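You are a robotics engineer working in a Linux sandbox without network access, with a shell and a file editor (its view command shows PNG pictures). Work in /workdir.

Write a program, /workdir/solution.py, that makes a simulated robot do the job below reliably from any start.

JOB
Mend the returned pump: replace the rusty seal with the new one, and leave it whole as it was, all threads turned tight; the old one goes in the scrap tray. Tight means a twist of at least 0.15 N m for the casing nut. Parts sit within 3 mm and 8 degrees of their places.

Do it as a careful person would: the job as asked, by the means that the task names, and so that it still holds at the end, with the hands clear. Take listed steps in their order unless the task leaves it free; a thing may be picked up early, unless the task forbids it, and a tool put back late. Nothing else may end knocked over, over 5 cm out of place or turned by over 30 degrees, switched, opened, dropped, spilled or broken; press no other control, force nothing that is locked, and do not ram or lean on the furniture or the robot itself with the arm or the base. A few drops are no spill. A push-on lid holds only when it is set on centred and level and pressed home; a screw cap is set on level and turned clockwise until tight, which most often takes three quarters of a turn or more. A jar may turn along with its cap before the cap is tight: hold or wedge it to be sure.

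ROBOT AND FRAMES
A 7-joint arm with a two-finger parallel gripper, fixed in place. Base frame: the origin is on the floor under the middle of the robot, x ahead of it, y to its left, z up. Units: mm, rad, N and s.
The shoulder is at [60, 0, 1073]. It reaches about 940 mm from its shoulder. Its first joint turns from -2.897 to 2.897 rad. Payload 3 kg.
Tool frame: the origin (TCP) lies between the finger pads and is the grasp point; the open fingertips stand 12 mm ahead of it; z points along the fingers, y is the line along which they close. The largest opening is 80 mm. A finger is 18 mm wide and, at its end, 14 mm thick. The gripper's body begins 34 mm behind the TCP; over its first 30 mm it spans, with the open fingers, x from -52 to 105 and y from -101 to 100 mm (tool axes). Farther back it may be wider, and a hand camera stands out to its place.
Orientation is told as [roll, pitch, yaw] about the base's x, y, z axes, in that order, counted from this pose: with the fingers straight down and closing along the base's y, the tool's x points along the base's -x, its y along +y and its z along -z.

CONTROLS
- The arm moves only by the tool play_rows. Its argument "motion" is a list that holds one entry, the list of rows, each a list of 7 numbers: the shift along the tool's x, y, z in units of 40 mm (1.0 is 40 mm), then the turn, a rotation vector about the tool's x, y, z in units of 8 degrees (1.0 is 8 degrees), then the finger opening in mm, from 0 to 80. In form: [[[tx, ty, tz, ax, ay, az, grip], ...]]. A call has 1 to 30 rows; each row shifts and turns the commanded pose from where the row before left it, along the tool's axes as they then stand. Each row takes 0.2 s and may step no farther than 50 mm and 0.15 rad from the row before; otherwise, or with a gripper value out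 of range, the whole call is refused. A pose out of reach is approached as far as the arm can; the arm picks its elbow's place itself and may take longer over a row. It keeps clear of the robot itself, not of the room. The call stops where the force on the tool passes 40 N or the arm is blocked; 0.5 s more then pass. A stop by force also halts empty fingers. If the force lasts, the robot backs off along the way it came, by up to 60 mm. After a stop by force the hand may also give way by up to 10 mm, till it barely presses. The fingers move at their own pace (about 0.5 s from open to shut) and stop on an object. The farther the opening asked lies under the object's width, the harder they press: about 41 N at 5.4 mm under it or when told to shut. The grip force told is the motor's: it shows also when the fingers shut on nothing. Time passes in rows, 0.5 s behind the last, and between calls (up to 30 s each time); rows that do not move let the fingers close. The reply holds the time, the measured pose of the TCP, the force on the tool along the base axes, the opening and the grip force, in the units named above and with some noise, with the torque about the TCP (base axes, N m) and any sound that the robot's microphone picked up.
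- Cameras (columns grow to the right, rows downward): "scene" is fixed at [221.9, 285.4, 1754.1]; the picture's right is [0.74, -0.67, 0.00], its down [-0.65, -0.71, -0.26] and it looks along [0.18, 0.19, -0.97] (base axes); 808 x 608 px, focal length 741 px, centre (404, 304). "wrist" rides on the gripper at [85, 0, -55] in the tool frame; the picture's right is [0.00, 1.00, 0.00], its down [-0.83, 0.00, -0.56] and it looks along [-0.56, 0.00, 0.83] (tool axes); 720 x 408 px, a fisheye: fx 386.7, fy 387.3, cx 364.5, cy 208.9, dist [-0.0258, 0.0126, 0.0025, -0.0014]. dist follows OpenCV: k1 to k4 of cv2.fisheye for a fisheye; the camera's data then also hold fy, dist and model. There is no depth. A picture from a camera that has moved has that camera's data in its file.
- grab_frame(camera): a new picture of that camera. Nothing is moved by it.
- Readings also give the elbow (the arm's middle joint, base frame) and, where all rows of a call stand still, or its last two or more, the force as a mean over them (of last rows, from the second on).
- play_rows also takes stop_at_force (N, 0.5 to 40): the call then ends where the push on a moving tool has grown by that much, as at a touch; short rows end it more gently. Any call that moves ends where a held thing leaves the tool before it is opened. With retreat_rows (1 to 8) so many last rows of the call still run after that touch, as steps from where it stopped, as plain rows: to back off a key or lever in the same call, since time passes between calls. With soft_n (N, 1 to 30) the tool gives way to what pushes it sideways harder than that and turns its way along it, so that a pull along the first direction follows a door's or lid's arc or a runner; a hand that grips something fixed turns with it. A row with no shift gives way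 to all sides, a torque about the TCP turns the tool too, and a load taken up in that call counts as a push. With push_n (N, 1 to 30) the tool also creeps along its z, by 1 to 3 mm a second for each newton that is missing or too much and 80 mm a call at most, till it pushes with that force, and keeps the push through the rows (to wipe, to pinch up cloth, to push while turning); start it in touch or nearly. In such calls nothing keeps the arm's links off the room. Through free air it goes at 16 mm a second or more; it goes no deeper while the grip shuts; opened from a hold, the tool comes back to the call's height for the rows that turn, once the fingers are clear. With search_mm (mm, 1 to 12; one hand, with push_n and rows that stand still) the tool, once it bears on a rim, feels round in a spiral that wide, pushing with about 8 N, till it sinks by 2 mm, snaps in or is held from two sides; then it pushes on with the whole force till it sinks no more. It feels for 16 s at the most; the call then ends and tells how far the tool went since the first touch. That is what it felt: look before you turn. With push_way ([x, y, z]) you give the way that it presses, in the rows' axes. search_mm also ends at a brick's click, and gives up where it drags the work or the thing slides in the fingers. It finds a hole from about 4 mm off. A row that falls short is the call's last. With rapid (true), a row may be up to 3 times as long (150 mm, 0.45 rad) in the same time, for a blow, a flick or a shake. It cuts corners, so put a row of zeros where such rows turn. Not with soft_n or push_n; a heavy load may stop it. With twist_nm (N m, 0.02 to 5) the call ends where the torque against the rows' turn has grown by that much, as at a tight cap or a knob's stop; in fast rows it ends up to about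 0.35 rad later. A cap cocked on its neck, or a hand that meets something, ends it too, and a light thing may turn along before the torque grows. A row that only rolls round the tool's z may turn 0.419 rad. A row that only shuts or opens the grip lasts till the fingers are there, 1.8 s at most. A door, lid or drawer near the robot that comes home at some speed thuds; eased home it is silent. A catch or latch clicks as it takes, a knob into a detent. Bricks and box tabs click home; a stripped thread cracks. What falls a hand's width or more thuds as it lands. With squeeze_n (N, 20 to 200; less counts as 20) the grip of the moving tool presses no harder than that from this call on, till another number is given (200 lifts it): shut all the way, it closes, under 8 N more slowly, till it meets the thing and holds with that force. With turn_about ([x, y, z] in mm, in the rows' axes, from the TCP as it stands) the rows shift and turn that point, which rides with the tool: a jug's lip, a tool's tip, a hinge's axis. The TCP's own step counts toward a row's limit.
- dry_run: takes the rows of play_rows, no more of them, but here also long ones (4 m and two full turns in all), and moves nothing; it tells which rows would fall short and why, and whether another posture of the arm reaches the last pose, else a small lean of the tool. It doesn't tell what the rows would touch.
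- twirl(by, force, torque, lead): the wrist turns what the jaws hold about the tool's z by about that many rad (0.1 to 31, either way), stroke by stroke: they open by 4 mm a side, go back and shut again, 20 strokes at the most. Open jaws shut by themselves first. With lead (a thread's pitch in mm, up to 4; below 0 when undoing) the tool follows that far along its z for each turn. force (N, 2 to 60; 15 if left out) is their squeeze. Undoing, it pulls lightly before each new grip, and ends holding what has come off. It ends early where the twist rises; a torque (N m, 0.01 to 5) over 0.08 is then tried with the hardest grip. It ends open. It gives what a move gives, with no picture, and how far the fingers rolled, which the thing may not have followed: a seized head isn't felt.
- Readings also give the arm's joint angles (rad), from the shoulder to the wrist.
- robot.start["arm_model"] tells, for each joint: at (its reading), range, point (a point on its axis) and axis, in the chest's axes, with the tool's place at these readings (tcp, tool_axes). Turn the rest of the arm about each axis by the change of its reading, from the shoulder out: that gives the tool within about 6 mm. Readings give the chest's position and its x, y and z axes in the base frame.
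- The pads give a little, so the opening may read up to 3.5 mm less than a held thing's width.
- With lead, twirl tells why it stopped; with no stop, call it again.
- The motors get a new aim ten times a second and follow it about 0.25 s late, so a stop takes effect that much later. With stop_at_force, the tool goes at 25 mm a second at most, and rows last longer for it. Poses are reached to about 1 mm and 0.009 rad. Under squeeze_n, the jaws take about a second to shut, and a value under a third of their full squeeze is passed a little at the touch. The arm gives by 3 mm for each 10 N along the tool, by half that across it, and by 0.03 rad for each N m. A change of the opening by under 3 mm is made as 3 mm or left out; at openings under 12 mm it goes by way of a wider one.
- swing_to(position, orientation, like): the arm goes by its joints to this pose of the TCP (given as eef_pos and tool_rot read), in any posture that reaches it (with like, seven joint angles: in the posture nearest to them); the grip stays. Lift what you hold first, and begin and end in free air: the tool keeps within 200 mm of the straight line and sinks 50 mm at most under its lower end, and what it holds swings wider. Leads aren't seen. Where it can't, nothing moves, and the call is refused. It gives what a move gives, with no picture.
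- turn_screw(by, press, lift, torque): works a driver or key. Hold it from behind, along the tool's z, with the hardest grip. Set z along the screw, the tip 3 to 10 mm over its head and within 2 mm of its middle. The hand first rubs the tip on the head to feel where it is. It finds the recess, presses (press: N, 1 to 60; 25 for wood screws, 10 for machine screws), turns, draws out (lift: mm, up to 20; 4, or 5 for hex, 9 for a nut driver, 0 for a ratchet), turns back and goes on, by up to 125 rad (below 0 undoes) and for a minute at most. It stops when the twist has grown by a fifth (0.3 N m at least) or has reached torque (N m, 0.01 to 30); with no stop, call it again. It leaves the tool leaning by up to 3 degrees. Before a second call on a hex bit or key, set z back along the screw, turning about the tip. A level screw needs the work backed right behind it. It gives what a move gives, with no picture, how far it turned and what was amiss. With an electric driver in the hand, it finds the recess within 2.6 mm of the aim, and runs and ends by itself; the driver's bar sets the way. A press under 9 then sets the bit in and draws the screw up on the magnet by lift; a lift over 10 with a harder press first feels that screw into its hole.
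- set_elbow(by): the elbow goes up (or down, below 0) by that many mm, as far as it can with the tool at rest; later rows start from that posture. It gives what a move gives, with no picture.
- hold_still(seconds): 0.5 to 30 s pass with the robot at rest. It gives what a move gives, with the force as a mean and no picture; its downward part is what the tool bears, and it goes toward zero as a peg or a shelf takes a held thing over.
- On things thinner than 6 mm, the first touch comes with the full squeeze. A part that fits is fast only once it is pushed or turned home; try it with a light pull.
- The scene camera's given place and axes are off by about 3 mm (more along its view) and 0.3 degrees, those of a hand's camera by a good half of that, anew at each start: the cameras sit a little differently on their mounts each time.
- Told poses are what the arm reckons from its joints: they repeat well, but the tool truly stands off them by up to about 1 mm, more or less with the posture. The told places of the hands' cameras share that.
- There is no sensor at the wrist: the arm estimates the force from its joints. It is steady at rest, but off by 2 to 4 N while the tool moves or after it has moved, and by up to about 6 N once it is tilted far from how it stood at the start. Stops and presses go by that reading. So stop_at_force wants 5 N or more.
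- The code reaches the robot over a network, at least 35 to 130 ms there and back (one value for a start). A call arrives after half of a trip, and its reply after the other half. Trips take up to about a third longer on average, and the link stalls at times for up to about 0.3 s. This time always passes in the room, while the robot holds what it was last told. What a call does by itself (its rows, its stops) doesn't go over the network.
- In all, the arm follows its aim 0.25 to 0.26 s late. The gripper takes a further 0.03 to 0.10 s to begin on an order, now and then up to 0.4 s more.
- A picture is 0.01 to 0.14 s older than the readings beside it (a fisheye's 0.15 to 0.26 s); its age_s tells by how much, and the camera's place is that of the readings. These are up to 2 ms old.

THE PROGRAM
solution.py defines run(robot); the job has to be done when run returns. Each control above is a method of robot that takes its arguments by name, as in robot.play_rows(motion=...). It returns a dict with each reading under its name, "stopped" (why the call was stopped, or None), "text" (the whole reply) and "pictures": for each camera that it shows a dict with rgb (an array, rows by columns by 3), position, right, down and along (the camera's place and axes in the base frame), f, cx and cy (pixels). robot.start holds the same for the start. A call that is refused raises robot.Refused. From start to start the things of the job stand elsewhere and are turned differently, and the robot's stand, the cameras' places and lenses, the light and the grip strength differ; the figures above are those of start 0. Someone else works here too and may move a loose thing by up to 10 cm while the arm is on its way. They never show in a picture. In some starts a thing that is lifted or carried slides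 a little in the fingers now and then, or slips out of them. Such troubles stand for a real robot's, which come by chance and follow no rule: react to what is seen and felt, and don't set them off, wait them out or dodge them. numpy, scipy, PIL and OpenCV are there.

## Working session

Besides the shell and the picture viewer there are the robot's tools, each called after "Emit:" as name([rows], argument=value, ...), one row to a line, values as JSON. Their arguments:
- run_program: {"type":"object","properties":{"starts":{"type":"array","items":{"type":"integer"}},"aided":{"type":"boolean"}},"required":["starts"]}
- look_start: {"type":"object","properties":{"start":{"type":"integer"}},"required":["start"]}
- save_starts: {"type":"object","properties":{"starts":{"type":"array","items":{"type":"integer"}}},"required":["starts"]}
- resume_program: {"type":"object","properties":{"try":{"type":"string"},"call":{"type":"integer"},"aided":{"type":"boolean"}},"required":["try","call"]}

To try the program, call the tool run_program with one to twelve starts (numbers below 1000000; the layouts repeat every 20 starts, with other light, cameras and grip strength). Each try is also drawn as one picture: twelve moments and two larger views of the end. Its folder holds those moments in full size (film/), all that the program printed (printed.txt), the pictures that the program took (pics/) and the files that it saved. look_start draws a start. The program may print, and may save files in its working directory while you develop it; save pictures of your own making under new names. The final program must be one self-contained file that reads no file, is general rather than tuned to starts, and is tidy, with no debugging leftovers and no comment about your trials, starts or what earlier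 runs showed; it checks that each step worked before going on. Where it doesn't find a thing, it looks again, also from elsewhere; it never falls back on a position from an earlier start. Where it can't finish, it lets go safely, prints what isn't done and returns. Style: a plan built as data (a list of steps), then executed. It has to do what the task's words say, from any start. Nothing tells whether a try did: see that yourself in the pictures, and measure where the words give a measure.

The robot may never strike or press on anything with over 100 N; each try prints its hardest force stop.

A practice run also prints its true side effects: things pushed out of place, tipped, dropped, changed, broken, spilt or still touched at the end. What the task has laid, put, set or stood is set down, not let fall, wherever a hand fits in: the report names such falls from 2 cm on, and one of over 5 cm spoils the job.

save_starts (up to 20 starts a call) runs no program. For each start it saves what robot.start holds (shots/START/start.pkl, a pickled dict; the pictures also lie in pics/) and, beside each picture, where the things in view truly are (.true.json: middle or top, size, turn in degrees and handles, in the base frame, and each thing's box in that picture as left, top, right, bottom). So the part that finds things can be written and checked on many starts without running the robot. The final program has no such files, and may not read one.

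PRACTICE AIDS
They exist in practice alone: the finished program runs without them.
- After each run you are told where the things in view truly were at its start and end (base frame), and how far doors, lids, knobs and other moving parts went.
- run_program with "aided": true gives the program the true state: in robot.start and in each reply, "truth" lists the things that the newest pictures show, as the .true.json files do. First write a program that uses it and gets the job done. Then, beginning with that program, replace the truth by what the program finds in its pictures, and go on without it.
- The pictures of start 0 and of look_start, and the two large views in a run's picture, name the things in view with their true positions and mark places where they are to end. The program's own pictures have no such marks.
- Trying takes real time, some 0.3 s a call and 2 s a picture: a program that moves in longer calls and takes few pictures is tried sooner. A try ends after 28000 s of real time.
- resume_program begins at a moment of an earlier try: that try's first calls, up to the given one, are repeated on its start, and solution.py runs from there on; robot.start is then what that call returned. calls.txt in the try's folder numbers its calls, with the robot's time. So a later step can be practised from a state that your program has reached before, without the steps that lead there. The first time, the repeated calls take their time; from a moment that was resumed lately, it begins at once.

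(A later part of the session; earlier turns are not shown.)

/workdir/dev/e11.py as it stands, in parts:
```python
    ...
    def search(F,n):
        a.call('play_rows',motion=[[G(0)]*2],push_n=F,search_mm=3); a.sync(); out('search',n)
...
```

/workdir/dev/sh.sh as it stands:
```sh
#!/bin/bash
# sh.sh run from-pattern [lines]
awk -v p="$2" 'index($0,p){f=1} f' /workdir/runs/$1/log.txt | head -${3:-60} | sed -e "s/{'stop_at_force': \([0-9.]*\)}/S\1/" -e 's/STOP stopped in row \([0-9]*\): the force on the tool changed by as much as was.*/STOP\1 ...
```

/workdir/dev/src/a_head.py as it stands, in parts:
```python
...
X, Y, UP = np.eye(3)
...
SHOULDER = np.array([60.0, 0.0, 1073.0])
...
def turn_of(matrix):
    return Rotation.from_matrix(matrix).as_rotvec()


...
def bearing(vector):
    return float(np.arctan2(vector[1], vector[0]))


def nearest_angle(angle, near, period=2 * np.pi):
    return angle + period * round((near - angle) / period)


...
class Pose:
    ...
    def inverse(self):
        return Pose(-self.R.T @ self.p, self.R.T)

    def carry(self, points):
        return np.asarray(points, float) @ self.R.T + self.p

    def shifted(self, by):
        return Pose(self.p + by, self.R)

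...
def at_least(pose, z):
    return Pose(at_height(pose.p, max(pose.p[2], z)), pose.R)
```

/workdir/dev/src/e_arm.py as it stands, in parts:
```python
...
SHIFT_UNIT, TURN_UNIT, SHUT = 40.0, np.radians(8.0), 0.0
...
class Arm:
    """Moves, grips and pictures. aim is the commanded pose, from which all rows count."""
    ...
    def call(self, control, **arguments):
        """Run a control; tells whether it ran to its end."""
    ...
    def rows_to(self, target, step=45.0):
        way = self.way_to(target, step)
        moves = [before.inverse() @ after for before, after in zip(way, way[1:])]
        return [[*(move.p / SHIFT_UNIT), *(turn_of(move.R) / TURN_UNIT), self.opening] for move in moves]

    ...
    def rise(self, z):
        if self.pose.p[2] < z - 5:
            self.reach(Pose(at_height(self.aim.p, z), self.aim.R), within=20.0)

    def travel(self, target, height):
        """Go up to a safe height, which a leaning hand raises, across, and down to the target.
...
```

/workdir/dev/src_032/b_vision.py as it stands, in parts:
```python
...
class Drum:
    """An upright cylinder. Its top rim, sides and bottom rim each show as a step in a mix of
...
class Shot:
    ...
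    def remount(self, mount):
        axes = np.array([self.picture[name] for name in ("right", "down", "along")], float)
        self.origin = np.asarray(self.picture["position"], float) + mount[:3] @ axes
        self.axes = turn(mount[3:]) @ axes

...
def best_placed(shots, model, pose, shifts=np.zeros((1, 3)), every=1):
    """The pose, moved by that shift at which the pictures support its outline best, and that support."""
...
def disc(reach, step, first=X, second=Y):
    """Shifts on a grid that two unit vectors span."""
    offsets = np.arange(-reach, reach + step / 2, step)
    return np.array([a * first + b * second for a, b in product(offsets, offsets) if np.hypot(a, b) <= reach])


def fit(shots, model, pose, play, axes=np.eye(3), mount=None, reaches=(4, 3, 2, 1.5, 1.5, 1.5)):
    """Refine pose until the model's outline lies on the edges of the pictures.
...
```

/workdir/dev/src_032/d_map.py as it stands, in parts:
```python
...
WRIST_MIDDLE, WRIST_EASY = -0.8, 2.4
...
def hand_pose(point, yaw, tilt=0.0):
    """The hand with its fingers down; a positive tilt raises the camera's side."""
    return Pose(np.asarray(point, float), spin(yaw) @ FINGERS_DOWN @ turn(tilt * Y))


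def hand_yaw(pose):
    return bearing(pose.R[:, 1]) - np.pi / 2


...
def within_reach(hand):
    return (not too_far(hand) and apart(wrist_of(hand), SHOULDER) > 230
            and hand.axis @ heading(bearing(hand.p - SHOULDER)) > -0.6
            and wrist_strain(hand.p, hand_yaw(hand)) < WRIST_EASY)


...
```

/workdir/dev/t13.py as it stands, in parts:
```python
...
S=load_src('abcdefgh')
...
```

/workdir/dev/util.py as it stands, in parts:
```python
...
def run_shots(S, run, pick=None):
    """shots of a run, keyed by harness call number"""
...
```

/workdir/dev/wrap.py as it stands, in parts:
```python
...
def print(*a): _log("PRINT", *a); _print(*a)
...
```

```bash
cd /workdir/dev && for s in 43 51; do grep -B9 -A3 -m1 "did not get" ../runs/032_start$s/log.txt | cut -c1-420 | sed 's/out of reach, approached as far as the arm can: //; s/ m-\?[0-9.]* / /'; echo; done
```

```text
  #594 rows3  t1069.8 p[535.2,386.9,821.8] a[-0.4,-0.5,-0.6] r[-0.002,-0.349,2.888] F[0.1,0.3,1.2] w80.0/0.0 q[2.78,-1.9,-1.75] e1136  
  #595 rows1  t1070.9 p[535.0,386.9,822.0] a[-0.5,-0.3,-0.2] r[-0.002,-0.349,2.883] F[0.4,-0.3,0.8] w32.8/0.0 q[2.78,-1.9,-1.75] e1136  
  FIT examine pics[597] p[531.52,398.63,755.59] d[-0.16,-0.07,0.01] yaw46.89 tilt97.2 met0.36 
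 <examine=1.00 clip loose [531.52,398.63,755.59] tilt97.2 | impeller clip:[449,265,746]/y-45/t0 returned pump:[452,396,818]/y-45/t0
  #598 rows3  t1075.0 p[534.9,387.8,940.3] a[-0.6,0.6,0.3] r[0.004,-0.349,2.88] F[0.8,-0.8,0.4] w32.8/0.1 q[2.74,-1.74,-1.73] e1187  
  #599 rows19  t1078.2 p[540.1,395.6,940.7] a[-2.0,-5.2,0.7] r[-0.004,0.22,1.529] F[-0.7,0.5,0.2] w32.8/0.0 q[2.86,-1.6,-0.15] e1160  ['row 13 (row 13: joint 1 at its end (1 is at the shoulder); short by 1.0 mm and 0.122 rad)']
  #600 rows7  t1079.0 p[540.6,394.8,939.6] a[-1.5,-6.0,112.9] r[-0.004,0.22,1.522] F[-1.4,1.1,0.6] w32.8/0.1 q[2.85,-1.6,-0.14] e1160  ['row 1 (row 1: joint 1 at its end (1 is at the shoulder); short by 15.0 mm and 0.105 rad)']
  #601 rows7  t1079.7 p[541.5,394.3,938.3] a[-0.6,-6.5,111.6] r[0.002,0.227,1.515] F[-1.1,0.8,0.0] w32.8/0.0 q[2.86,-1.6,-0.14] e1160  ['row 1 (row 1: joint 1 at its end (1 is at the shoulder); short by 15.0 mm and 0.105 rad)']
  #602 rows7  t1080.5 p[541.4,392.9,937.5] a[-0.7,-7.9,110.8] r[0.002,0.227,1.506] F[-1.0,0.7,0.4] w32.8/0.1 q[2.86,-1.61,-0.13] e1160  ['row 1 (row 1: joint 1 at its end (1 is at the shoulder); short by 15.0 mm and 0.105 rad)']
PRINT fit_on_shaft clip: the hand did not get to its place
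  #603 rows7  t1082.9 p[541.4,393.0,937.5] a[-0.7,-7.8,-2.5] r[0.002,0.227,1.497] F[-1.4,0.6,1.1] w32.8/0.0 q[2.86,-1.61,-0.13] e1160  ['row 1 (row 1: joint 1 at its end (1 is at the shoulder); short by 2.0 mm and 0.105 rad)']
  #604 rows7  t1083.7 p[542.2,392.4,937.5] a[0.1,-8.4,-2.5] r[-0.005,0.232,1.487] F[-0.3,0.5,1.0] w32.8/0.0 q[2.86,-1.61,-0.12] e1161  ['row 1 (row 1: joint 1 at its end (1 is at the shoulder); short by 2.0 mm and 0.105 rad)']
  #605 rows7  t1084.4 p[543.1,391.6,937.6] a[1.0,-9.2,-2.4] r[-0.005,0.232,1.478] F[-0.7,1.2,0.9] w32.8/0.0 q[2.86,-1.61,-0.11] e1161  ['row 1 (row 1: joint 1 at its end (1 is at the shoulder); short by 2.0 mm and 0.105 rad)']

  #133 rows3 {'stop_at_force': 10} t295.0 p[265.9,389.6,764.6] a[0.5,-0.1,0.1] r[0.002,-0.593,-0.254] F[0.7,0.2,0.3] w33.8/0.1 q[-0.88,2.24,1.89] e1272  
  #134 rows1  t296.1 p[265.8,389.6,764.7] a[0.2,-0.1,0.2] r[0.002,-0.593,-0.254] F[0.3,0.9,0.2] w19.8/45.3 q[-0.88,2.24,1.9] e1272  
 <take nut 2 hand [9.95,-0.06,22.14] tilt34.0 | casing nut:[299,468,747]/y173/t0 casing nut:[270,389,747]/y88/t0 casing nut:[358,315,883]/y-45/t0 returned pump:[346,361,818]/y-45/t0
  #135 rows3  t297.2 p[265.5,389.7,789.6] a[-0.1,0.0,0.1] r[0.002,-0.593,-0.254] F[1.4,0.4,0.6] w19.8/45.0 q[-0.85,2.17,1.96] e1297  
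  #136 rows4  t299.1 p[265.1,388.4,939.0] a[-0.4,-1.3,-1.0] r[0.0,-0.593,-0.254] F[1.7,0.6,-0.7] w19.8/45.1 q[-0.12,1.39,1.75] e1364  
  #137 rows2  t300.1 p[202.4,421.8,940.6] a[0.0,-0.2,0.6] r[0.0,-0.602,-0.256] F[2.0,1.2,-0.1] w19.8/44.8 q[-0.07,1.52,1.77] e1349  
  #138 rows4  t301.8 p[202.4,421.6,870.9] a[0.0,-0.4,66.1] r[0.0,-0.601,-0.255] F[1.3,2.3,-0.3] w19.8/45.4 q[-0.48,1.92,2.05] e1351  ["row 3 (row 3: the arm would meet the robot's body; short by 32.0 mm and 0.0 rad)"]
  #139 rows2  t302.6 p[202.3,421.4,869.5] a[-0.1,-0.6,64.7] r[0.0,-0.601,-0.255] F[-0.2,1.9,-0.2] w19.8/45.2 q[-0.48,1.92,2.05] e1350  ["row 1 (row 1: the arm would meet the robot's body; short by 32.0 mm and 0.0 rad)"]
  #140 rows2  t303.4 p[202.2,421.4,869.5] a[-0.2,-0.6,64.7] r[0.0,-0.601,-0.255] F[-0.1,2.1,-0.1] w19.8/45.4 q[-0.48,1.92,2.05] e1350  ["row 1 (row 1: the arm would meet the robot's body; short by 32.0 mm and 0.0 rad)"]
PRINT take_off nut 2: the hand did not get to its place
  #141 rows2  t304.5 p[201.6,422.0,939.8] a[-0.6,0.6,-0.2] r[0.0,-0.601,-0.255] F[0.6,1.9,0.1] w19.8/44.6 q[-0.06,1.5,1.87] e1363  
  #142 rows4  t306.6 p[202.9,422.5,868.1] a[0.5,0.5,63.3] r[0.002,-0.599,-0.255] F[1.5,0.6,-0.3] w19.8/45.1 q[-0.5,1.94,2.06] e1351  ["row 3 (row 3: the arm would meet the robot's body; short by 29.0 mm and 0.0 rad)"]
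  #143 rows2  t307.4 p[202.8,422.2,867.0] a[0.4,0.2,62.2] r[0.0,-0.6,-0.255] F[0.7,0.2,-0.8] w19.8/44.4 q[-0.51,1.94,2.06] e1350  ["row 1 (row 1: the arm would meet the robot's body; short by 30.0 mm and 0.0 rad)"]
```

```bash
cd /workdir/dev && ./sh.sh 032_start50 "STEP ('fit_on_shaft', 'impeller')" 260 150 | grep "height_on\|PRINT\|<press\|<identify\|<release\|<take" | head -40; echo; python3 - <<'EOF'
import pickle
m=pickle.load(open('/workdir/runs/032_start56/meta.pkl','rb')); last=None
for d in m['shots']:
    for t in d['truth']:
        if t['name']=='scrap tray':
            if t['centre']!=last: print(d['n'],d['step'],t['centre'],t['yaw'],'prev seen',locals().get('pn'))
            last=t['centre']; pn=d['n']
EOF
```

```text
 <take impeller hand [-0.15,-0.54,13.55] tilt0.3 | vaned impeller:[643,230,746]/y-44/t0
PRINT fit_on_shaft impeller: the part slipped out of the fingers
  FIT height_on_pump pics[342] p[557.04,431.95,859.82] d[-0.65,0.04,0.24] yaw45.37 tilt0.0 met0.29 
  FIT height_on_pump pics[342] p[557.97,431.31,858.71] d[0.29,-0.6,-0.87] yaw45.68 tilt12.0 met0.52 
 <height_on_pump=13.13 impeller lost [558.0,431.54,907.95] tilt0.1 | vaned impeller:[557,432,864]/y-44/t13
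  FIT height_on_pump pics[345] p[557.29,432.0,858.3] d[-0.24,0.15,-0.38] yaw45.34 tilt0.0 met0.26 
  FIT height_on_pump pics[345] p[557.52,432.64,858.06] d[-0.01,0.79,-0.61] yaw45.53 tilt6.7 met0.32 
 <height_on_pump impeller pump [558.0,431.54,907.95] tilt0.1 | vaned impeller:[557,432,864]/y-44/t13
PRINT fit_on_shaft impeller: the impeller is not on the pump
  FIT height_on_pump pics[349] p[557.18,431.98,860.7] d[-0.35,0.13,-0.08] yaw45.34 tilt0.0 met0.28 
  FIT height_on_pump pics[349] p[558.27,431.13,859.3] d[0.74,-0.72,-1.48] yaw45.62 tilt11.9 met0.51 
 <height_on_pump=13.72 impeller lost [558.0,431.54,907.95] tilt0.1 | vaned impeller:[557,432,864]/y-44/t13
  FIT height_on_pump pics[352] p[557.44,431.85,858.07] d[-0.35,0.16,-0.31] yaw45.41 tilt0.0 met0.29 
  FIT height_on_pump pics[352] p[557.69,432.38,857.93] d[-0.09,0.68,-0.45] yaw45.57 tilt6.1 met0.32 
 <height_on_pump impeller pump [558.0,431.54,907.95] tilt0.1 | vaned impeller:[557,432,864]/y-44/t13
PRINT fit_on_shaft impeller: the impeller is not on the pump
  FIT height_on_pump pics[356] p[557.11,431.91,861.06] d[-0.67,0.21,-0.31] yaw45.41 tilt0.0 met0.30 
  FIT height_on_pump pics[356] p[558.26,431.01,859.58] d[0.47,-0.68,-1.8] yaw45.70 tilt12.2 met0.52 
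 <height_on_pump=14.00 impeller lost [558.0,431.54,907.95] tilt0.1 | vaned impeller:[557,432,864]/y-44/t13
  FIT height_on_pump pics[359] p[557.31,431.96,858.1] d[-0.26,0.16,-0.28] yaw45.30 tilt0.0 met0.29 
  FIT height_on_pump pics[359] p[557.71,432.5,857.89] d[0.14,0.7,-0.49] yaw45.55 tilt7.9 met0.32 
 <height_on_pump impeller pump [558.0,431.54,907.95] tilt0.1 | vaned impeller:[557,432,864]/y-44/t13
PRINT fit_on_shaft impeller: the impeller is not on the pump
  FIT height_on_pump pics[363] p[556.91,431.98,859.86] d[-0.67,0.18,0.89] yaw45.30 tilt0.0 met0.30 
  FIT height_on_pump pics[363] p[558.01,431.3,858.56] d[0.44,-0.5,-0.41] yaw45.61 tilt11.9 met0.54 
 <height_on_pump=12.99 impeller lost [558.0,431.54,907.95] tilt0.1 | vaned impeller:[557,432,864]/y-44/t13
  FIT height_on_pump pics[366] p[557.19,431.97,858.29] d[-0.24,0.14,-0.68] yaw45.28 tilt0.0 met0.29 
  FIT height_on_pump pics[366] p[557.51,432.41,858.72] d[0.07,0.58,-0.25] yaw45.54 tilt7.6 met0.33 
 <height_on_pump=13.15 impeller pump [558.0,431.54,907.95] tilt0.1 | vaned impeller:[557,432,864]/y-44/t13
 <take impeller hand [0.29,-0.06,13.38] tilt0.0 | vaned impeller:[557,432,864]/y-44/t13
 <release impeller pump [556.82,432.59,845.36] tilt0.0 | vaned impeller:[558,432,852]/y-44/t5
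 <press_home=-0.48 impeller pump [556.82,432.59,845.36] tilt0.0 | vaned impeller:[558,432,850]/y-44/t0
  FIT height_on_pump pics[402] p[557.85,431.51,845.68] d[-0.05,-0.09,0.5] yaw45.35 tilt0.0 met0.69 
 <height_on_pump=0.10 impeller pump [556.82,432.59,845.36] tilt0.0 | vaned impeller:[558,432,850]/y-44/t0
 <identify=0.00 clip lost [480.93,566.31,740.58] tilt0.0 | impeller clip:[430,614,746]/y-1/t0
 <identify=1.00 clip loose [429.8,614.27,740.15] tilt0.0 | impeller clip:[430,614,746]/y-1/t0
 <take clip hand [0.04,-0.06,13.56] tilt0.2 | impeller clip:[430,614,746]/y-1/t0
 <release clip pump [557.54,432.21,856.03] tilt0.1 | impeller clip:[558,432,862]/y59/t0
 <press_home=0.12 clip pump [557.54,432.21,856.03] tilt0.1 | impeller clip:[558,432,862]/y59/t0
  FIT height_on_pump pics[474] p[557.9,431.68,856.83] d[0.11,-0.04,0.06] yaw45.37 tilt0.0 met0.91 

3 ('survey',) [535.0, 539.0, 754.0] 30.0 prev seen None
145 ('take_off', 'cover') [543.0, 542.0, 754.0] 27.0 prev seen 132
```

```bash
cd /workdir/dev && ./sh.sh 032_start43 "STEP ('scrap'" 90 150 | awk '/STEP/{n++} n<2' | grep -v "FIT\|^  #.*rows[0-9]*  p.*w[0-9.]*/0\.[0-9] " | cut -c1-140; for r in ../runs/02[89]_* ../runs/030_*; do if grep -q "INJECT rusty" $r/log.txt; then echo $r $(grep "INJECT rusty" $r/log.txt | cut -c22-) $(grep -A40 "INJECT rusty" $r/log.txt | grep -m1 "<find" | cut -c18-60) $(grep -c "Not done" $r/log.txt); fi; done; python3 - <<'EOF'
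import glob,re,numpy as np
for f in sorted(glob.glob('/workdir/runs/027*/log.txt')+glob.glob('/workdir/runs/032*/log.txt')):
    out=[];cur=[]
    for l in open(f):
        if l.startswith('STEP') and cur: out.append(max(cur,key=abs)); cur=[]
        m=re.search(r' q(\[.*?\])',l)
        if m: cur.append(eval(m.group(1))[1])
    print(f.split('/')[-2],*[f'{x:.1f}' for x in out])
EOF
```

```text
STEP ('scrap', 'rusty seal') call 211 real 563
 <height_on_pump=-0.15 rusty seal pump  | rusty seal:[452,396,838]/y-45/t0
  #221 rows4 S10 p[452.0,396.6,867.5] a[0.4,0.1,-0.7] r[0.002,0.005,1.838] F[-0.4,-0.1,1.8] m0.05 w37.4/0.0 e1326  
  #222 rows1 S10 p[452.0,396.0,855.4] a[0.4,-0.5,-0.8] r[0.0,-0.005,1.836] F[0.6,0.3,0.6] m0.14 w37.4/0.0 e1320  
  #223 rows2 S10 p[451.9,396.4,850.4] a[0.3,-0.1,0.2] r[0.0,-0.008,1.836] F[-0.6,-0.1,1.7] m0.05 w37.4/0.0 e1318  
  #224 rows1  p[451.7,396.7,850.4] a[-0.0,0.2,0.1] r[-0.005,0.0,1.837] F[-0.5,1.6,1.4] m0.06 w23.8/32.8 e1318  
 <take rusty seal hand [0.2,0.21,18.71] tilt0.3 | rusty seal:[452,396,838]/y-45/t0
  #225 rows8  p[451.8,396.2,861.1] a[0.1,-0.3,-3.2] r[-0.003,0.0,1.836] F[0.7,0.7,-9.4] m0.0 w23.8/33.7 e1323  
  #226 rows8  p[451.7,396.8,939.6] a[0.1,0.3,-0.4] r[0.0,0.003,1.829] F[0.9,0.5,-1.2] m-0.03 w23.8/32.8 e1356  
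  #227 rows7  p[672.2,334.4,940.2] a[0.2,0.9,0.2] r[-0.002,0.0,1.042] F[-1.6,0.4,1.1] m0.07 w23.8/32.8 e1277  
INJECT rusty seal at [220.0,-63.0,165.0]
  #228 rows4  p[671.4,333.0,838.1] a[-0.6,-0.6,0.5] r[-0.002,0.002,1.051] F[0.9,-0.5,1.0] m-0.03 w0.0/26.2 e1236  ['heard: thud']
PRINT scrap rusty seal: the part slipped out of the fingers
  #229 rows3  p[671.7,332.3,954.2] a[0.3,-0.7,-0.5] r[-0.002,0.002,1.051] F[-0.6,-0.5,0.3] m0.13 w0.0/25.6 e1282  
  #230 rows7  p[451.9,397.3,954.6] a[0.3,0.8,-0.1] r[-0.005,-0.003,1.831] F[-0.1,1.0,-0.3] m0.15 w0.0/26.1 e1361  
 <height_on_pump rusty seal lost [671.13,332.88,819.39] tilt0.2 | rusty seal:[671,333,751]/y-90/t0
  #233 rows3  p[452.4,397.2,1070.8] a[0.7,0.5,0.8] r[-0.004,-0.004,1.829] F[0.3,-1.0,0.3] m-0.01 w0.0/25.9 e1386  
  #234 rows11  p[635.1,312.8,1070.1] a[0.0,-0.4,0.1] r[0.005,0.351,0.496] F[-0.3,-0.1,-0.3] m-0.12 w0.0/25.8 e1272  
  #237 rows8  p[671.6,334.2,953.9] a[-0.0,0.6,-0.8] r[0.002,0.004,1.312] F[-0.1,-0.8,0.4] m0.12 w0.0/26.1 e1270  
  #239 rows3 S10 p[671.3,333.7,823.0] a[-0.3,0.1,-0.7] r[0.0,0.004,1.312] F[-0.4,0.4,1.0] m0.06 w80.0/0.0 e1215  
  #244 rows3 S10 p[671.7,333.1,823.6] a[0.1,-0.5,-0.1] r[0.002,0.0,0.264] F[1.2,0.2,2.7] m0.07 w80.0/0.0 e1227  
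 <identify=1.00 rusty seal loose [670.82,333.13,744.73] tilt0.0 | rusty seal:[671,333,751]/y-90/t0
 <find rusty seal loose [670.82,333.13,744.73] tilt0.0 | rusty seal:[671,333,751]/y-90/t0
 <examine=1.00 rusty seal loose [671.29,333.26,744.79] tilt0.0 | rusty seal:[671,333,751]/y-90/t0
  #257 rows4 S10 p[671.1,333.1,785.9] a[-0.2,-0.2,0.6] r[-0.002,0.002,-2.881] F[0.2,-0.1,1.3] m0.17 w37.1/0.0 e1164  
  #258 rows2 S10 p[670.6,333.2,770.3] a[-0.7,-0.1,0.0] r[0.004,-0.005,-2.882] F[0.9,-0.2,1.0] m0.14 w37.1/0.1 e1155  
  #259 rows3 S10 p[671.5,332.8,763.3] a[0.2,-0.5,0.0] r[0.002,-0.005,-2.882] F[-0.6,0.0,1.1] m0.1 w37.1/0.0 e1151  
  #260 rows1  p[671.4,332.8,763.3] a[0.0,-0.3,0.0] r[0.004,-0.005,-2.882] F[-0.5,0.2,1.1] m0.09 w23.8/33.2 e1151  
 <take rusty seal hand [0.1,-0.54,18.51] tilt0.4 | rusty seal:[671,333,751]/y-90/t0
  #261 rows3  p[671.9,333.1,788.7] a[0.5,-0.0,0.4] r[0.002,-0.005,-2.882] F[0.9,-1.1,-0.8] m0.07 w23.8/33.1 e1166  
  #262 rows4  p[670.4,333.8,940.4] a[-1.1,0.7,0.4] r[0.003,-0.002,-2.882] F[0.3,-0.6,0.1] m-0.02 w23.8/32.9 e1238  
  #263 rows3  p[671.4,332.6,939.9] a[-0.5,-0.2,-0.1] r[0.003,0.0,-2.616] F[0.4,-0.3,0.2] m-0.02 w23.8/32.9 e1230  
  #264 rows4  p[671.4,333.8,802.9] a[-0.5,1.0,-0.4] r[0.003,0.0,-2.618] F[0.0,0.3,0.9] m0.15 w23.8/33.2 e1168  
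  #265 rows3 S10 p[671.6,333.0,777.6] a[-0.3,0.2,0.3] r[0.003,0.0,-2.618] F[0.3,1.6,1.5] m0.31 w23.8/32.8 e1154  
  #266 rows14 S6 p[671.7,333.1,763.2] a[-0.2,0.3,3.9] r[0.003,-0.002,-2.618] F[1.1,-0.7,1.3] m0.19 w23.8/33.3 e1146 STOP14
 <release rusty seal loose [671.51,333.55,744.69] tilt0.2 | rusty seal:[672,332,751]/y-75/t0
  #275 rows3 S10 p[671.5,333.9,822.7] a[-0.0,0.3,-1.0] r[-0.003,-0.002,1.311] F[-0.6,-0.5,1.7] m0.12 w80.0/0.1 e1215  
  #280 rows3 S10 p[671.4,333.0,823.1] a[-0.1,-0.6,-0.6] r[0.0,-0.003,0.265] F[0.1,0.2,0.9] m0.23 w80.0/0.1 e1228  
 <identify=1.00 rusty seal loose [671.46,332.72,744.52] tilt0.0 | rusty seal:[672,332,751]/y-75/t0
 <find rusty seal loose [671.46,332.72,744.52] tilt0.0 | rusty seal:[672,332,751]/y-75/t0
../runs/028_start12 [188.0,-53.0,200.0] loose [531.09,376.39,758.48] tilt179.1 | r 1
../runs/028_start14 [56.0,115.0,200.0] loose [539.01,716.94,753.76] tilt178.1 | r 1
../runs/028_start19 [0.0,-0.0,133.0] [24.0,-7.0,200.0] pump [416.41,430.91,874.1] tilt0.0 | rusty 1
../runs/029_start0 [0.0,0.0,181.0] 1
../runs/029_start14 [0.0,0.0,193.0] pump [416.59,501.55,933.2] tilt0.1 | rusty 0
../runs/029_start16 [0.0,0.0,133.0] pump [452.74,393.89,872.5] tilt0.0 | rusty 1
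../runs/029_start19 [32.0,-9.0,200.0] loose [597.62,163.74,752.0] tilt92.1 | ret 1
../runs/030_start27 [94.0,-27.0,199.0] loose [471.75,442.75,740.87] tilt0.0 | rus 1
../runs/030_start34 [29.0,75.0,213.0] loose [434.84,551.17,752.13] tilt85.6 | ru 1
027_start0
027_start1 0.2 0.6 0.6 1.2 1.0 1.4 1.3 1.2 1.4 1.4 2.5 1.1 1.5 1.8 1.6
027_start10 0.7 0.9 1.1 1.1 0.6 0.8 0.8
027_start11 0.4 0.8 0.7 0.6 0.8 0.8 0.7 0.7 1.2 1.3 2.0 2.5 2.6 1.1 0.5
027_start2 -0.3 0.6 0.6 0.8 0.8 0.5 0.6 0.7 0.6 0.7 0.6 0.5 1.0 1.1 1.0
027_start3 -0.2 0.5 0.8 0.7 0.5 0.6 0.6 0.5 0.6 0.4 0.5 0.4 0.5 0.6 0.6
027_start4 0.5 0.8 0.8 1.0 0.8 1.0 1.0 1.0 1.0 1.0 1.1 0.9 1.4 1.2 1.1
027_start5 0.5 0.6 0.9 0.9 0.6 0.7 0.7 0.8 1.1 0.8 0.8 0.7 1.1 1.1 -1.7
027_start6 -0.5 -0.5 0.2 0.4 0.4 0.5 0.5 0.4 0.6 0.6 0.6 0.7 0.7 0.8 0.9
027_start7 0.4 0.7 1.2 1.1 0.5 0.9 0.9 0.8 0.7 1.1 0.9 0.7 1.1 1.1 0.9
027_start8 -0.3 0.5 0.7 0.7 0.5 0.5 0.6 0.9 0.6 0.7 0.7 0.6 0.8 0.9 0.8
027_start9 0.6 1.0 0.8 0.5 0.6 0.4 0.4 0.5 0.5 0.6 0.7 0.5 1.0 1.0 1.0
032_start40 -0.4 -0.5 0.4 0.5 0.4 0.5 0.5 0.6 0.8 0.6 1.0 0.7 1.2 1.4 1.4
032_start43 0.2 0.4 0.4 0.8 0.6 0.7 0.9 1.2 1.4 1.4 -2.1
032_start45 -0.6 -0.6 0.5 0.8 0.6 0.6 0.7 0.6 0.5 0.5 0.5 0.5 0.9 0.9 0.8
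032_start47 0.4 0.6 0.6 0.7 0.9 0.9 0.9 0.8 0.9 0.6 0.8 0.7 1.1 1.1 1.1
032_start50 0.8 0.9 1.0 1.0 0.8 0.8 0.8 2.5 2.5 2.4 2.5 2.3 2.5 2.5 2.4
032_start51 -2.2 -1.1 2.2
032_start54 -0.5 -0.5 0.5 0.6 0.4 0.4 0.4 0.9 1.2 1.0 1.0 0.9 1.3 1.4 1.4
032_start56 -0.4 0.4 0.4 0.7 0.7 0.6 0.6 0.7 0.7 0.8 0.8 1.2 1.1 0.7 0.6
```

```bash
cd /workdir/dev && cat src/a_head.py src/b_vision.py src/c_models.py src/d_map.py src/e_arm.py > ../solution.py && cat >> ../solution.py <<'EOF'

def run(robot):
    arm=Arm(robot)
    def show(tag): print(tag,arm.state['t'],arm.state['eef_pos'],arm.state['tool_rot'],arm.state['joint angles'],arm.state['elbow'],arm.state['stopped'])
    show('start')
    tgt=hand_pose([542,401,827],1.52,0.22)
    r=robot.dry_run(motion=[arm.rows_to(tgt)[:30]]); print({k:v for k,v in r.items() if k!='pictures'})
    r=robot.dry_run(motion=[arm.rows_to(arm.aim.shifted(50*UP))]); print({k:v for k,v in r.items() if k!='pictures'})
    arm.rise(1000); show('rose')
    arm.call('set_elbow',by=300); show('elbow'); print(arm.state['text'][:300])
    def swing():
        p=arm.pose; b=bearing(p.p-SHOULDER)
        like=[b,0.3,0,1.9,0,1.6,nearest_angle(b-hand_yaw(p),WRIST_MIDDLE)]
        try:
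            arm.call('swing_to',position=list(arm.state['eef_pos']),orientation=list(arm.state['tool_rot']),like=like); arm.aim=arm.pose; show('swung'); print(arm.state['text'][:300])
        except robot.Refused as e: print('refused',e)
    swing()
    arm.rise(1070); swing()
    for p,yaw in (((266,390,940),-0.25),((400,200,940),2.0),((202,421,940),0.5),((450,396,940),0.5)):
        arm.travel(hand_pose(p,yaw),940); show('moved')
        arm.call('set_elbow',by=300); arm.aim=arm.pose; show('elbow')
        swing()
    for x in range(150,500,50):
        line=''
        for y in range(-400,700,50):
            k=0
            for lean in (0,0.6):
                b=bearing(np.array([x,y,0])-SHOULDER); h=hand_pose((x,y,760),b,-lean)
                if not within_reach(h): line+='_'; continue
                w=[arm.aim,at_least(h,940),h]; m=[a.inverse()@c for a,c in zip(w,w[1:])]
                t=robot.dry_run(motion=[[[*(s.p/40),*(turn_of(s.R)/TURN_UNIT),30] for s in m]])['text']
                line+='B' if 'body' in t else 'x' if 'short by' in t else '.'
            line+=' '
        print(x,line)
EOF
python3 - <<'EOF'
import pickle,numpy as np
for k in range(0,20,2):
    try: print(k,np.round(pickle.load(open(f'/workdir/shots/{k}/start.pkl','rb'))['pictures']['scene']['position']),end=' ')
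    except Exception as e: pass
EOF
```

```text
0 [ 222.  285. 1754.] 2 [ 473.  244. 1739.] 4 [ 277.  336. 1794.] 6 [ 436.   60. 1759.] 8 [ 349.  297. 1769.] 10 [ 337.  271. 1769.] 12 [ 147.  245. 1753.] 14 [ 346.  391. 1748.] 16 [ 239.  173. 2077.] 18 [ 300.  356. 1782.] 
```

Emit:
resume_program(try="runs/032_start43", call=598)

```text
start 43: the program ran to its end; ended at 1128 s after 248 calls; force stops 0; side effects: rp worn was dropped, not set down; rusty seal was let fall 16 cm into its place; picture: runs/033_start43/film.png
truly, at the start (base frame, mm): new seal middle [326.0, 398.0, 747.0], turned 131.0 degrees; casing cover middle [461.0, 404.0, 862.0], turned -45.0 degrees; casing nut middle [486.0, 430.0, 883.0], turned -45.0 degrees; casing nut middle [406.0, 409.0, 883.0], turned -45.0 degrees; casing nut middle [465.0, 350.0, 883.0], turned -45.0 degrees; scrap top [672.0, 333.0, 744.0], turned -45.0 degrees; returned pump middle [452.0, 396.0, 818.0], turned -45.0 degrees; scrap tray middle [672.0, 333.0, 754.0], turned -45.0 degrees
truly, at the end (base frame, mm): vaned impeller middle [452.0, 396.0, 850.0], turned -44.0 degrees; casing cover middle [420.0, 602.0, 772.0], turned -45.0 degrees; impeller clip middle [449.0, 265.0, 746.0], turned -45.0 degrees; casing nut middle [588.0, 469.0, 747.0], turned 162.0 degrees; casing nut middle [360.0, 451.0, 747.0], turned 21.0 degrees; casing nut middle [512.0, 257.0, 747.0], turned 91.0 degrees; rusty seal middle [672.0, 332.0, 751.0], turned -75.0 degrees; scrap top [672.0, 333.0, 744.0], turned -45.0 degrees; returned pump middle [452.0, 396.0, 818.0], turned -45.0 degrees; scrap tray middle [672.0, 333.0, 754.0], turned -45.0 degrees; seal change leaflet middle [625.0, 721.0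, 873.0], turned -37.0 degrees
80.9, -26.0, 1398.0] None
elbow 1096.9 [399.8, 199.5, 940.5] [0.002, 0.0, 1.995] [0.92, -0.258, -0.41, 2.716, -0.162, 0.672, -1.346] [80.9, -26.0, 1398.0] None
swung 1099.8 [399.9, 199.4, 941.1] [0.002, 0.004, 1.998] [-0.288, -0.354, 0.869, 2.704, 0.41, 0.717, -1.765] [20.0, 77.1, 1387.8] None
t: 1099.8
eef_pos: [399.9, 199.4, 941.1]
tool_rot: [0.002, 0.004, 1.998]
force: [0.1, -0.3, 0.7]
moment: [-0.02, -0.13, 0.14]
grip_width: 32.8
grip_force: 0.0
joint angles: [-0.288, -0.354, 0.869, 2.704, 0.41, 0.717, -1.765]
elbow: [20.0, 77.1, 1387.8]
chest position: [0.1, -0.1, 1072.9]
chest axes:
moved 1102.8 [202.0, 421.1, 940.0] [0.0, 0.003, 0.49] [-0.134, -0.485, 1.407, 2.52, 0.674, 0.834, 0.267] [-63.9, 99.1, 1359.0] None
elbow 1104.5 [201.9, 420.9, 940.3] [0.001, 0.003, 0.497] [0.559, -0.124, 0.696, 2.559, 0.131, 0.682, 0.651] [52.2, 57.9, 1393.9] None
swung 1106.2 [201.9, 420.4, 940.6] [0.002, 0.002, 0.496] [1.148, -0.098, 0.098, 2.564, 0.019, 0.675, 0.735] [73.0, 50.2, 1395.7] None
t: 1106.2
eef_pos: [201.9, 420.4, 940.6]
tool_rot: [0.002, 0.002, 0.496]
force: [1.4, 0.7, 0.7]
moment: [-0.18, 0.02, 0.08]
grip_width: 32.8
grip_force: 0.0
joint angles: [1.148, -0.098, 0.098, 2.564, 0.019, 0.675, 0.735]
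elbow: [73.0, 50.2, 1395.7]
chest position: [-0.0, -0.1, 1072.9]
chest axes: [
moved 1108.8 [449.3, 397.0, 939.6] [0.002, 0.002, 0.496] [0.876, 0.197, -0.082, 2.18, 0.026, 0.766, 0.279] [157.0, 104.8, 1367.0] None
elbow 1109.6 [449.4, 397.0, 939.7] [0.002, 0.002, 0.496] [0.876, 0.197, -0.082, 2.18, 0.026, 0.766, 0.279] [157.0, 104.8, 1367.0] None
swung 1112.1 [449.3, 396.6, 939.5] [0.002, 0.002, 0.498] [1.492, 0.258, -0.71, 2.175, 0.241, 0.784, 0.129] [125.0, 137.0, 1361.9] None
t: 1112.1
eef_pos: [449.3, 396.6, 939.5]
tool_rot: [0.002, 0.002, 0.498]
force: [-0.3, 0.9, 0.1]
moment: [-0.16, -0.15, -0.09]
grip_width: 32.8
grip_force: 0.0
joint angles: [1.492, 0.258, -0.71, 2.175, 0.241, 0.784, 0.129]
elbow: [125.0, 137.0, 1361.9]
chest position: [-0.0, -0.1, 1072.9]
chest axe
150 BB BB B_ B_ __ __ __ __ __ __ __ __ __ B_ ._ .. .. .x .. .. .. .. 
200 .B .B B_ B_ B_ __ __ __ __ __ __ __ B_ x_ ._ .. .. .x .. .. .. .. 
250 .B .B .B ._ ._ B_ __ __ __ __ __ B_ B_ ._ .. .. .. .x .. .. .. .. 
300 .B .B .B ._ ._ ._ ._ B_ B_ B_ B_ x_ ._ ._ .. .. .. .. .. .. .. .. 
350 .. .. .. .B .B ._ ._ ._ ._ ._ ._ ._ .. .. .. .. .. .. .. .. .. .. 
400 .. .. .. .. .. .. .. ._ ._ ._ .. .. .. .. .. .. .. .. .. .. .. .. 
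450 .. .. .. .. .. .. .. .. .. .. .. .. .. .. .. .. .. .. .. .. .. ..
```

```bash
cd /workdir && grep -v "^t:\|^eef_pos\|^tool_rot\|^force\|^moment\|^grip_\|^joint a\|^elbow:\|^chest" runs/033_start43/printed.txt | head -12 | cut -c1-900
```

```text
start 1075.0 [534.8, 387.8, 940.3] [0.003, -0.349, 2.88] [2.737, -1.159, -1.74, 1.695, -0.822, 1.417, -1.731] [362.8, -42.1, 1187.0] None
{'stopped': None, 'text': 'would fall short: row 12 (row 12: joint 1 at its end (1 is at the shoulder); short by 4.0 mm and 0.052 rad; another posture of the arm reaches the last pose)', 'would fall short': 'row 12 (row 12: joint 1 at its end (1 is at the shoulder); short by 4.0 mm and 0.052 rad; another posture of the arm reaches the last pose)'}
{'stopped': None, 'text': 'every row is in reach', 'every row is in reach': ''}
rose 1076.3 [535.3, 387.4, 1000.6] [0.004, -0.351, 2.88] [2.728, -1.101, -1.667, 1.646, -0.759, 1.508, -1.731] [354.0, -38.8, 1208.9] None
elbow 1077.6 [535.1, 387.9, 1001.0] [0.004, -0.351, 2.882] [2.852, -0.723, -2.009, 1.681, -0.353, 1.326, -1.97] [306.9, 3.9, 1287.1] None
out of reach, approached as far as the arm c
swung 1082.0 [535.6, 387.8, 1001.1] [0.001, -0.349, 2.883] [0.565, 0.394, 0.049, 1.688, 0.253, 1.299, -2.368] [225.1, 109.2, 1333.0] None
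swung 1084.0 [535.9, 387.8, 1070.2] [0.002, -0.347, 2.881] [0.408, 0.349, 0.229, 1.588, 0.19, 1.438, -2.297] [220.9, 90.1, 1341.9] None
moved 1089.6 [266.0, 390.3, 939.8] [0.002, 0.0, -0.256] [0.524, -0.124, 0.571, 2.574, 0.11, 0.674, 1.262] [64.1, 54.1, 1395.2] None
elbow 1090.5 [266.2, 390.1, 939.6] [0.001, 0.002, -0.251] [0.524, -0.122, 0.571, 2.573, 0.11, 0.674, 1.255] [64.1, 54.1, 1395.2] None
swung 1091.9 [266.2, 389.9, 939.4] [0.001, 0.002, -0.249] [0.916, -0.105, 0.169, 2.574, 0.031, 0.668, 1.311] [78.1, 45.9, 1395.9] None
moved 1096.1 [399.9, 199.5, 940.7] [0.002, -0.002, 1.999] [0.92, -0.26, -0.412, 2.716, -0.162, 0.672, -1.351] [80.9, -26.0, 1398.0] None
```

```bash
cd /workdir/dev && cat > t27.py <<'EOF'
from t19 import *
ims=[]
for run in ('032_start43','032_start45'):
    meta=pickle.load(open(f'/workdir/runs/{run}/meta.pkl','rb')); ns=[d['n'] for d in meta['shots']][:11]
    shots,_=run_shots(S,run,set(ns)); st=[v for v in meta['states'].values() if v['pump']][0]; pump=S.Pose(*st['pump'])
    ss=list(shots.values())
    for s in ss: s.remount(st['mount']); s.in_front=[(S.PUMP_BULK+S.MOUNTING,pump)]
    for x,y in ((1,1),(1,-1),(-1,1),(-1,-1)):
        best=[]
        for r in (4.5,5,5.5,6):
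            m=[S.Drum(r,-3,0,S.LIGHT)]
            p,_=S.best_placed(ss,m,pump@S.Pose(np.array([52.*x,52.*y,9])),S.disc(5,0.5)); p,met=S.fit(ss,m,p,(2,2,3,0,0,0)); best.append((round(met,2),r,np.round(pump.inverse().carry(p.p),1).tolist()))
        print(run,max(best))
EOF
python3 t27.py
```

```text
032_start43 (0.84, 4.5, [53.0, 53.4, 7.0])
032_start43 (0.96, 4.5, [53.5, -52.8, 6.4])
032_start43 (0.81, 4.5, [-53.2, 53.1, 7.3])
032_start43 (0.93, 4.5, [-53.2, -53.0, 7.1])
032_start45 (0.96, 4.5, [53.0, 53.1, 7.0])
032_start45 (0.91, 4.5, [53.0, -53.1, 6.6])
032_start45 (0.93, 4.5, [-53.2, 53.1, 6.9])
032_start45 (0.98, 4.5, [-53.4, -53.1, 6.8])
```

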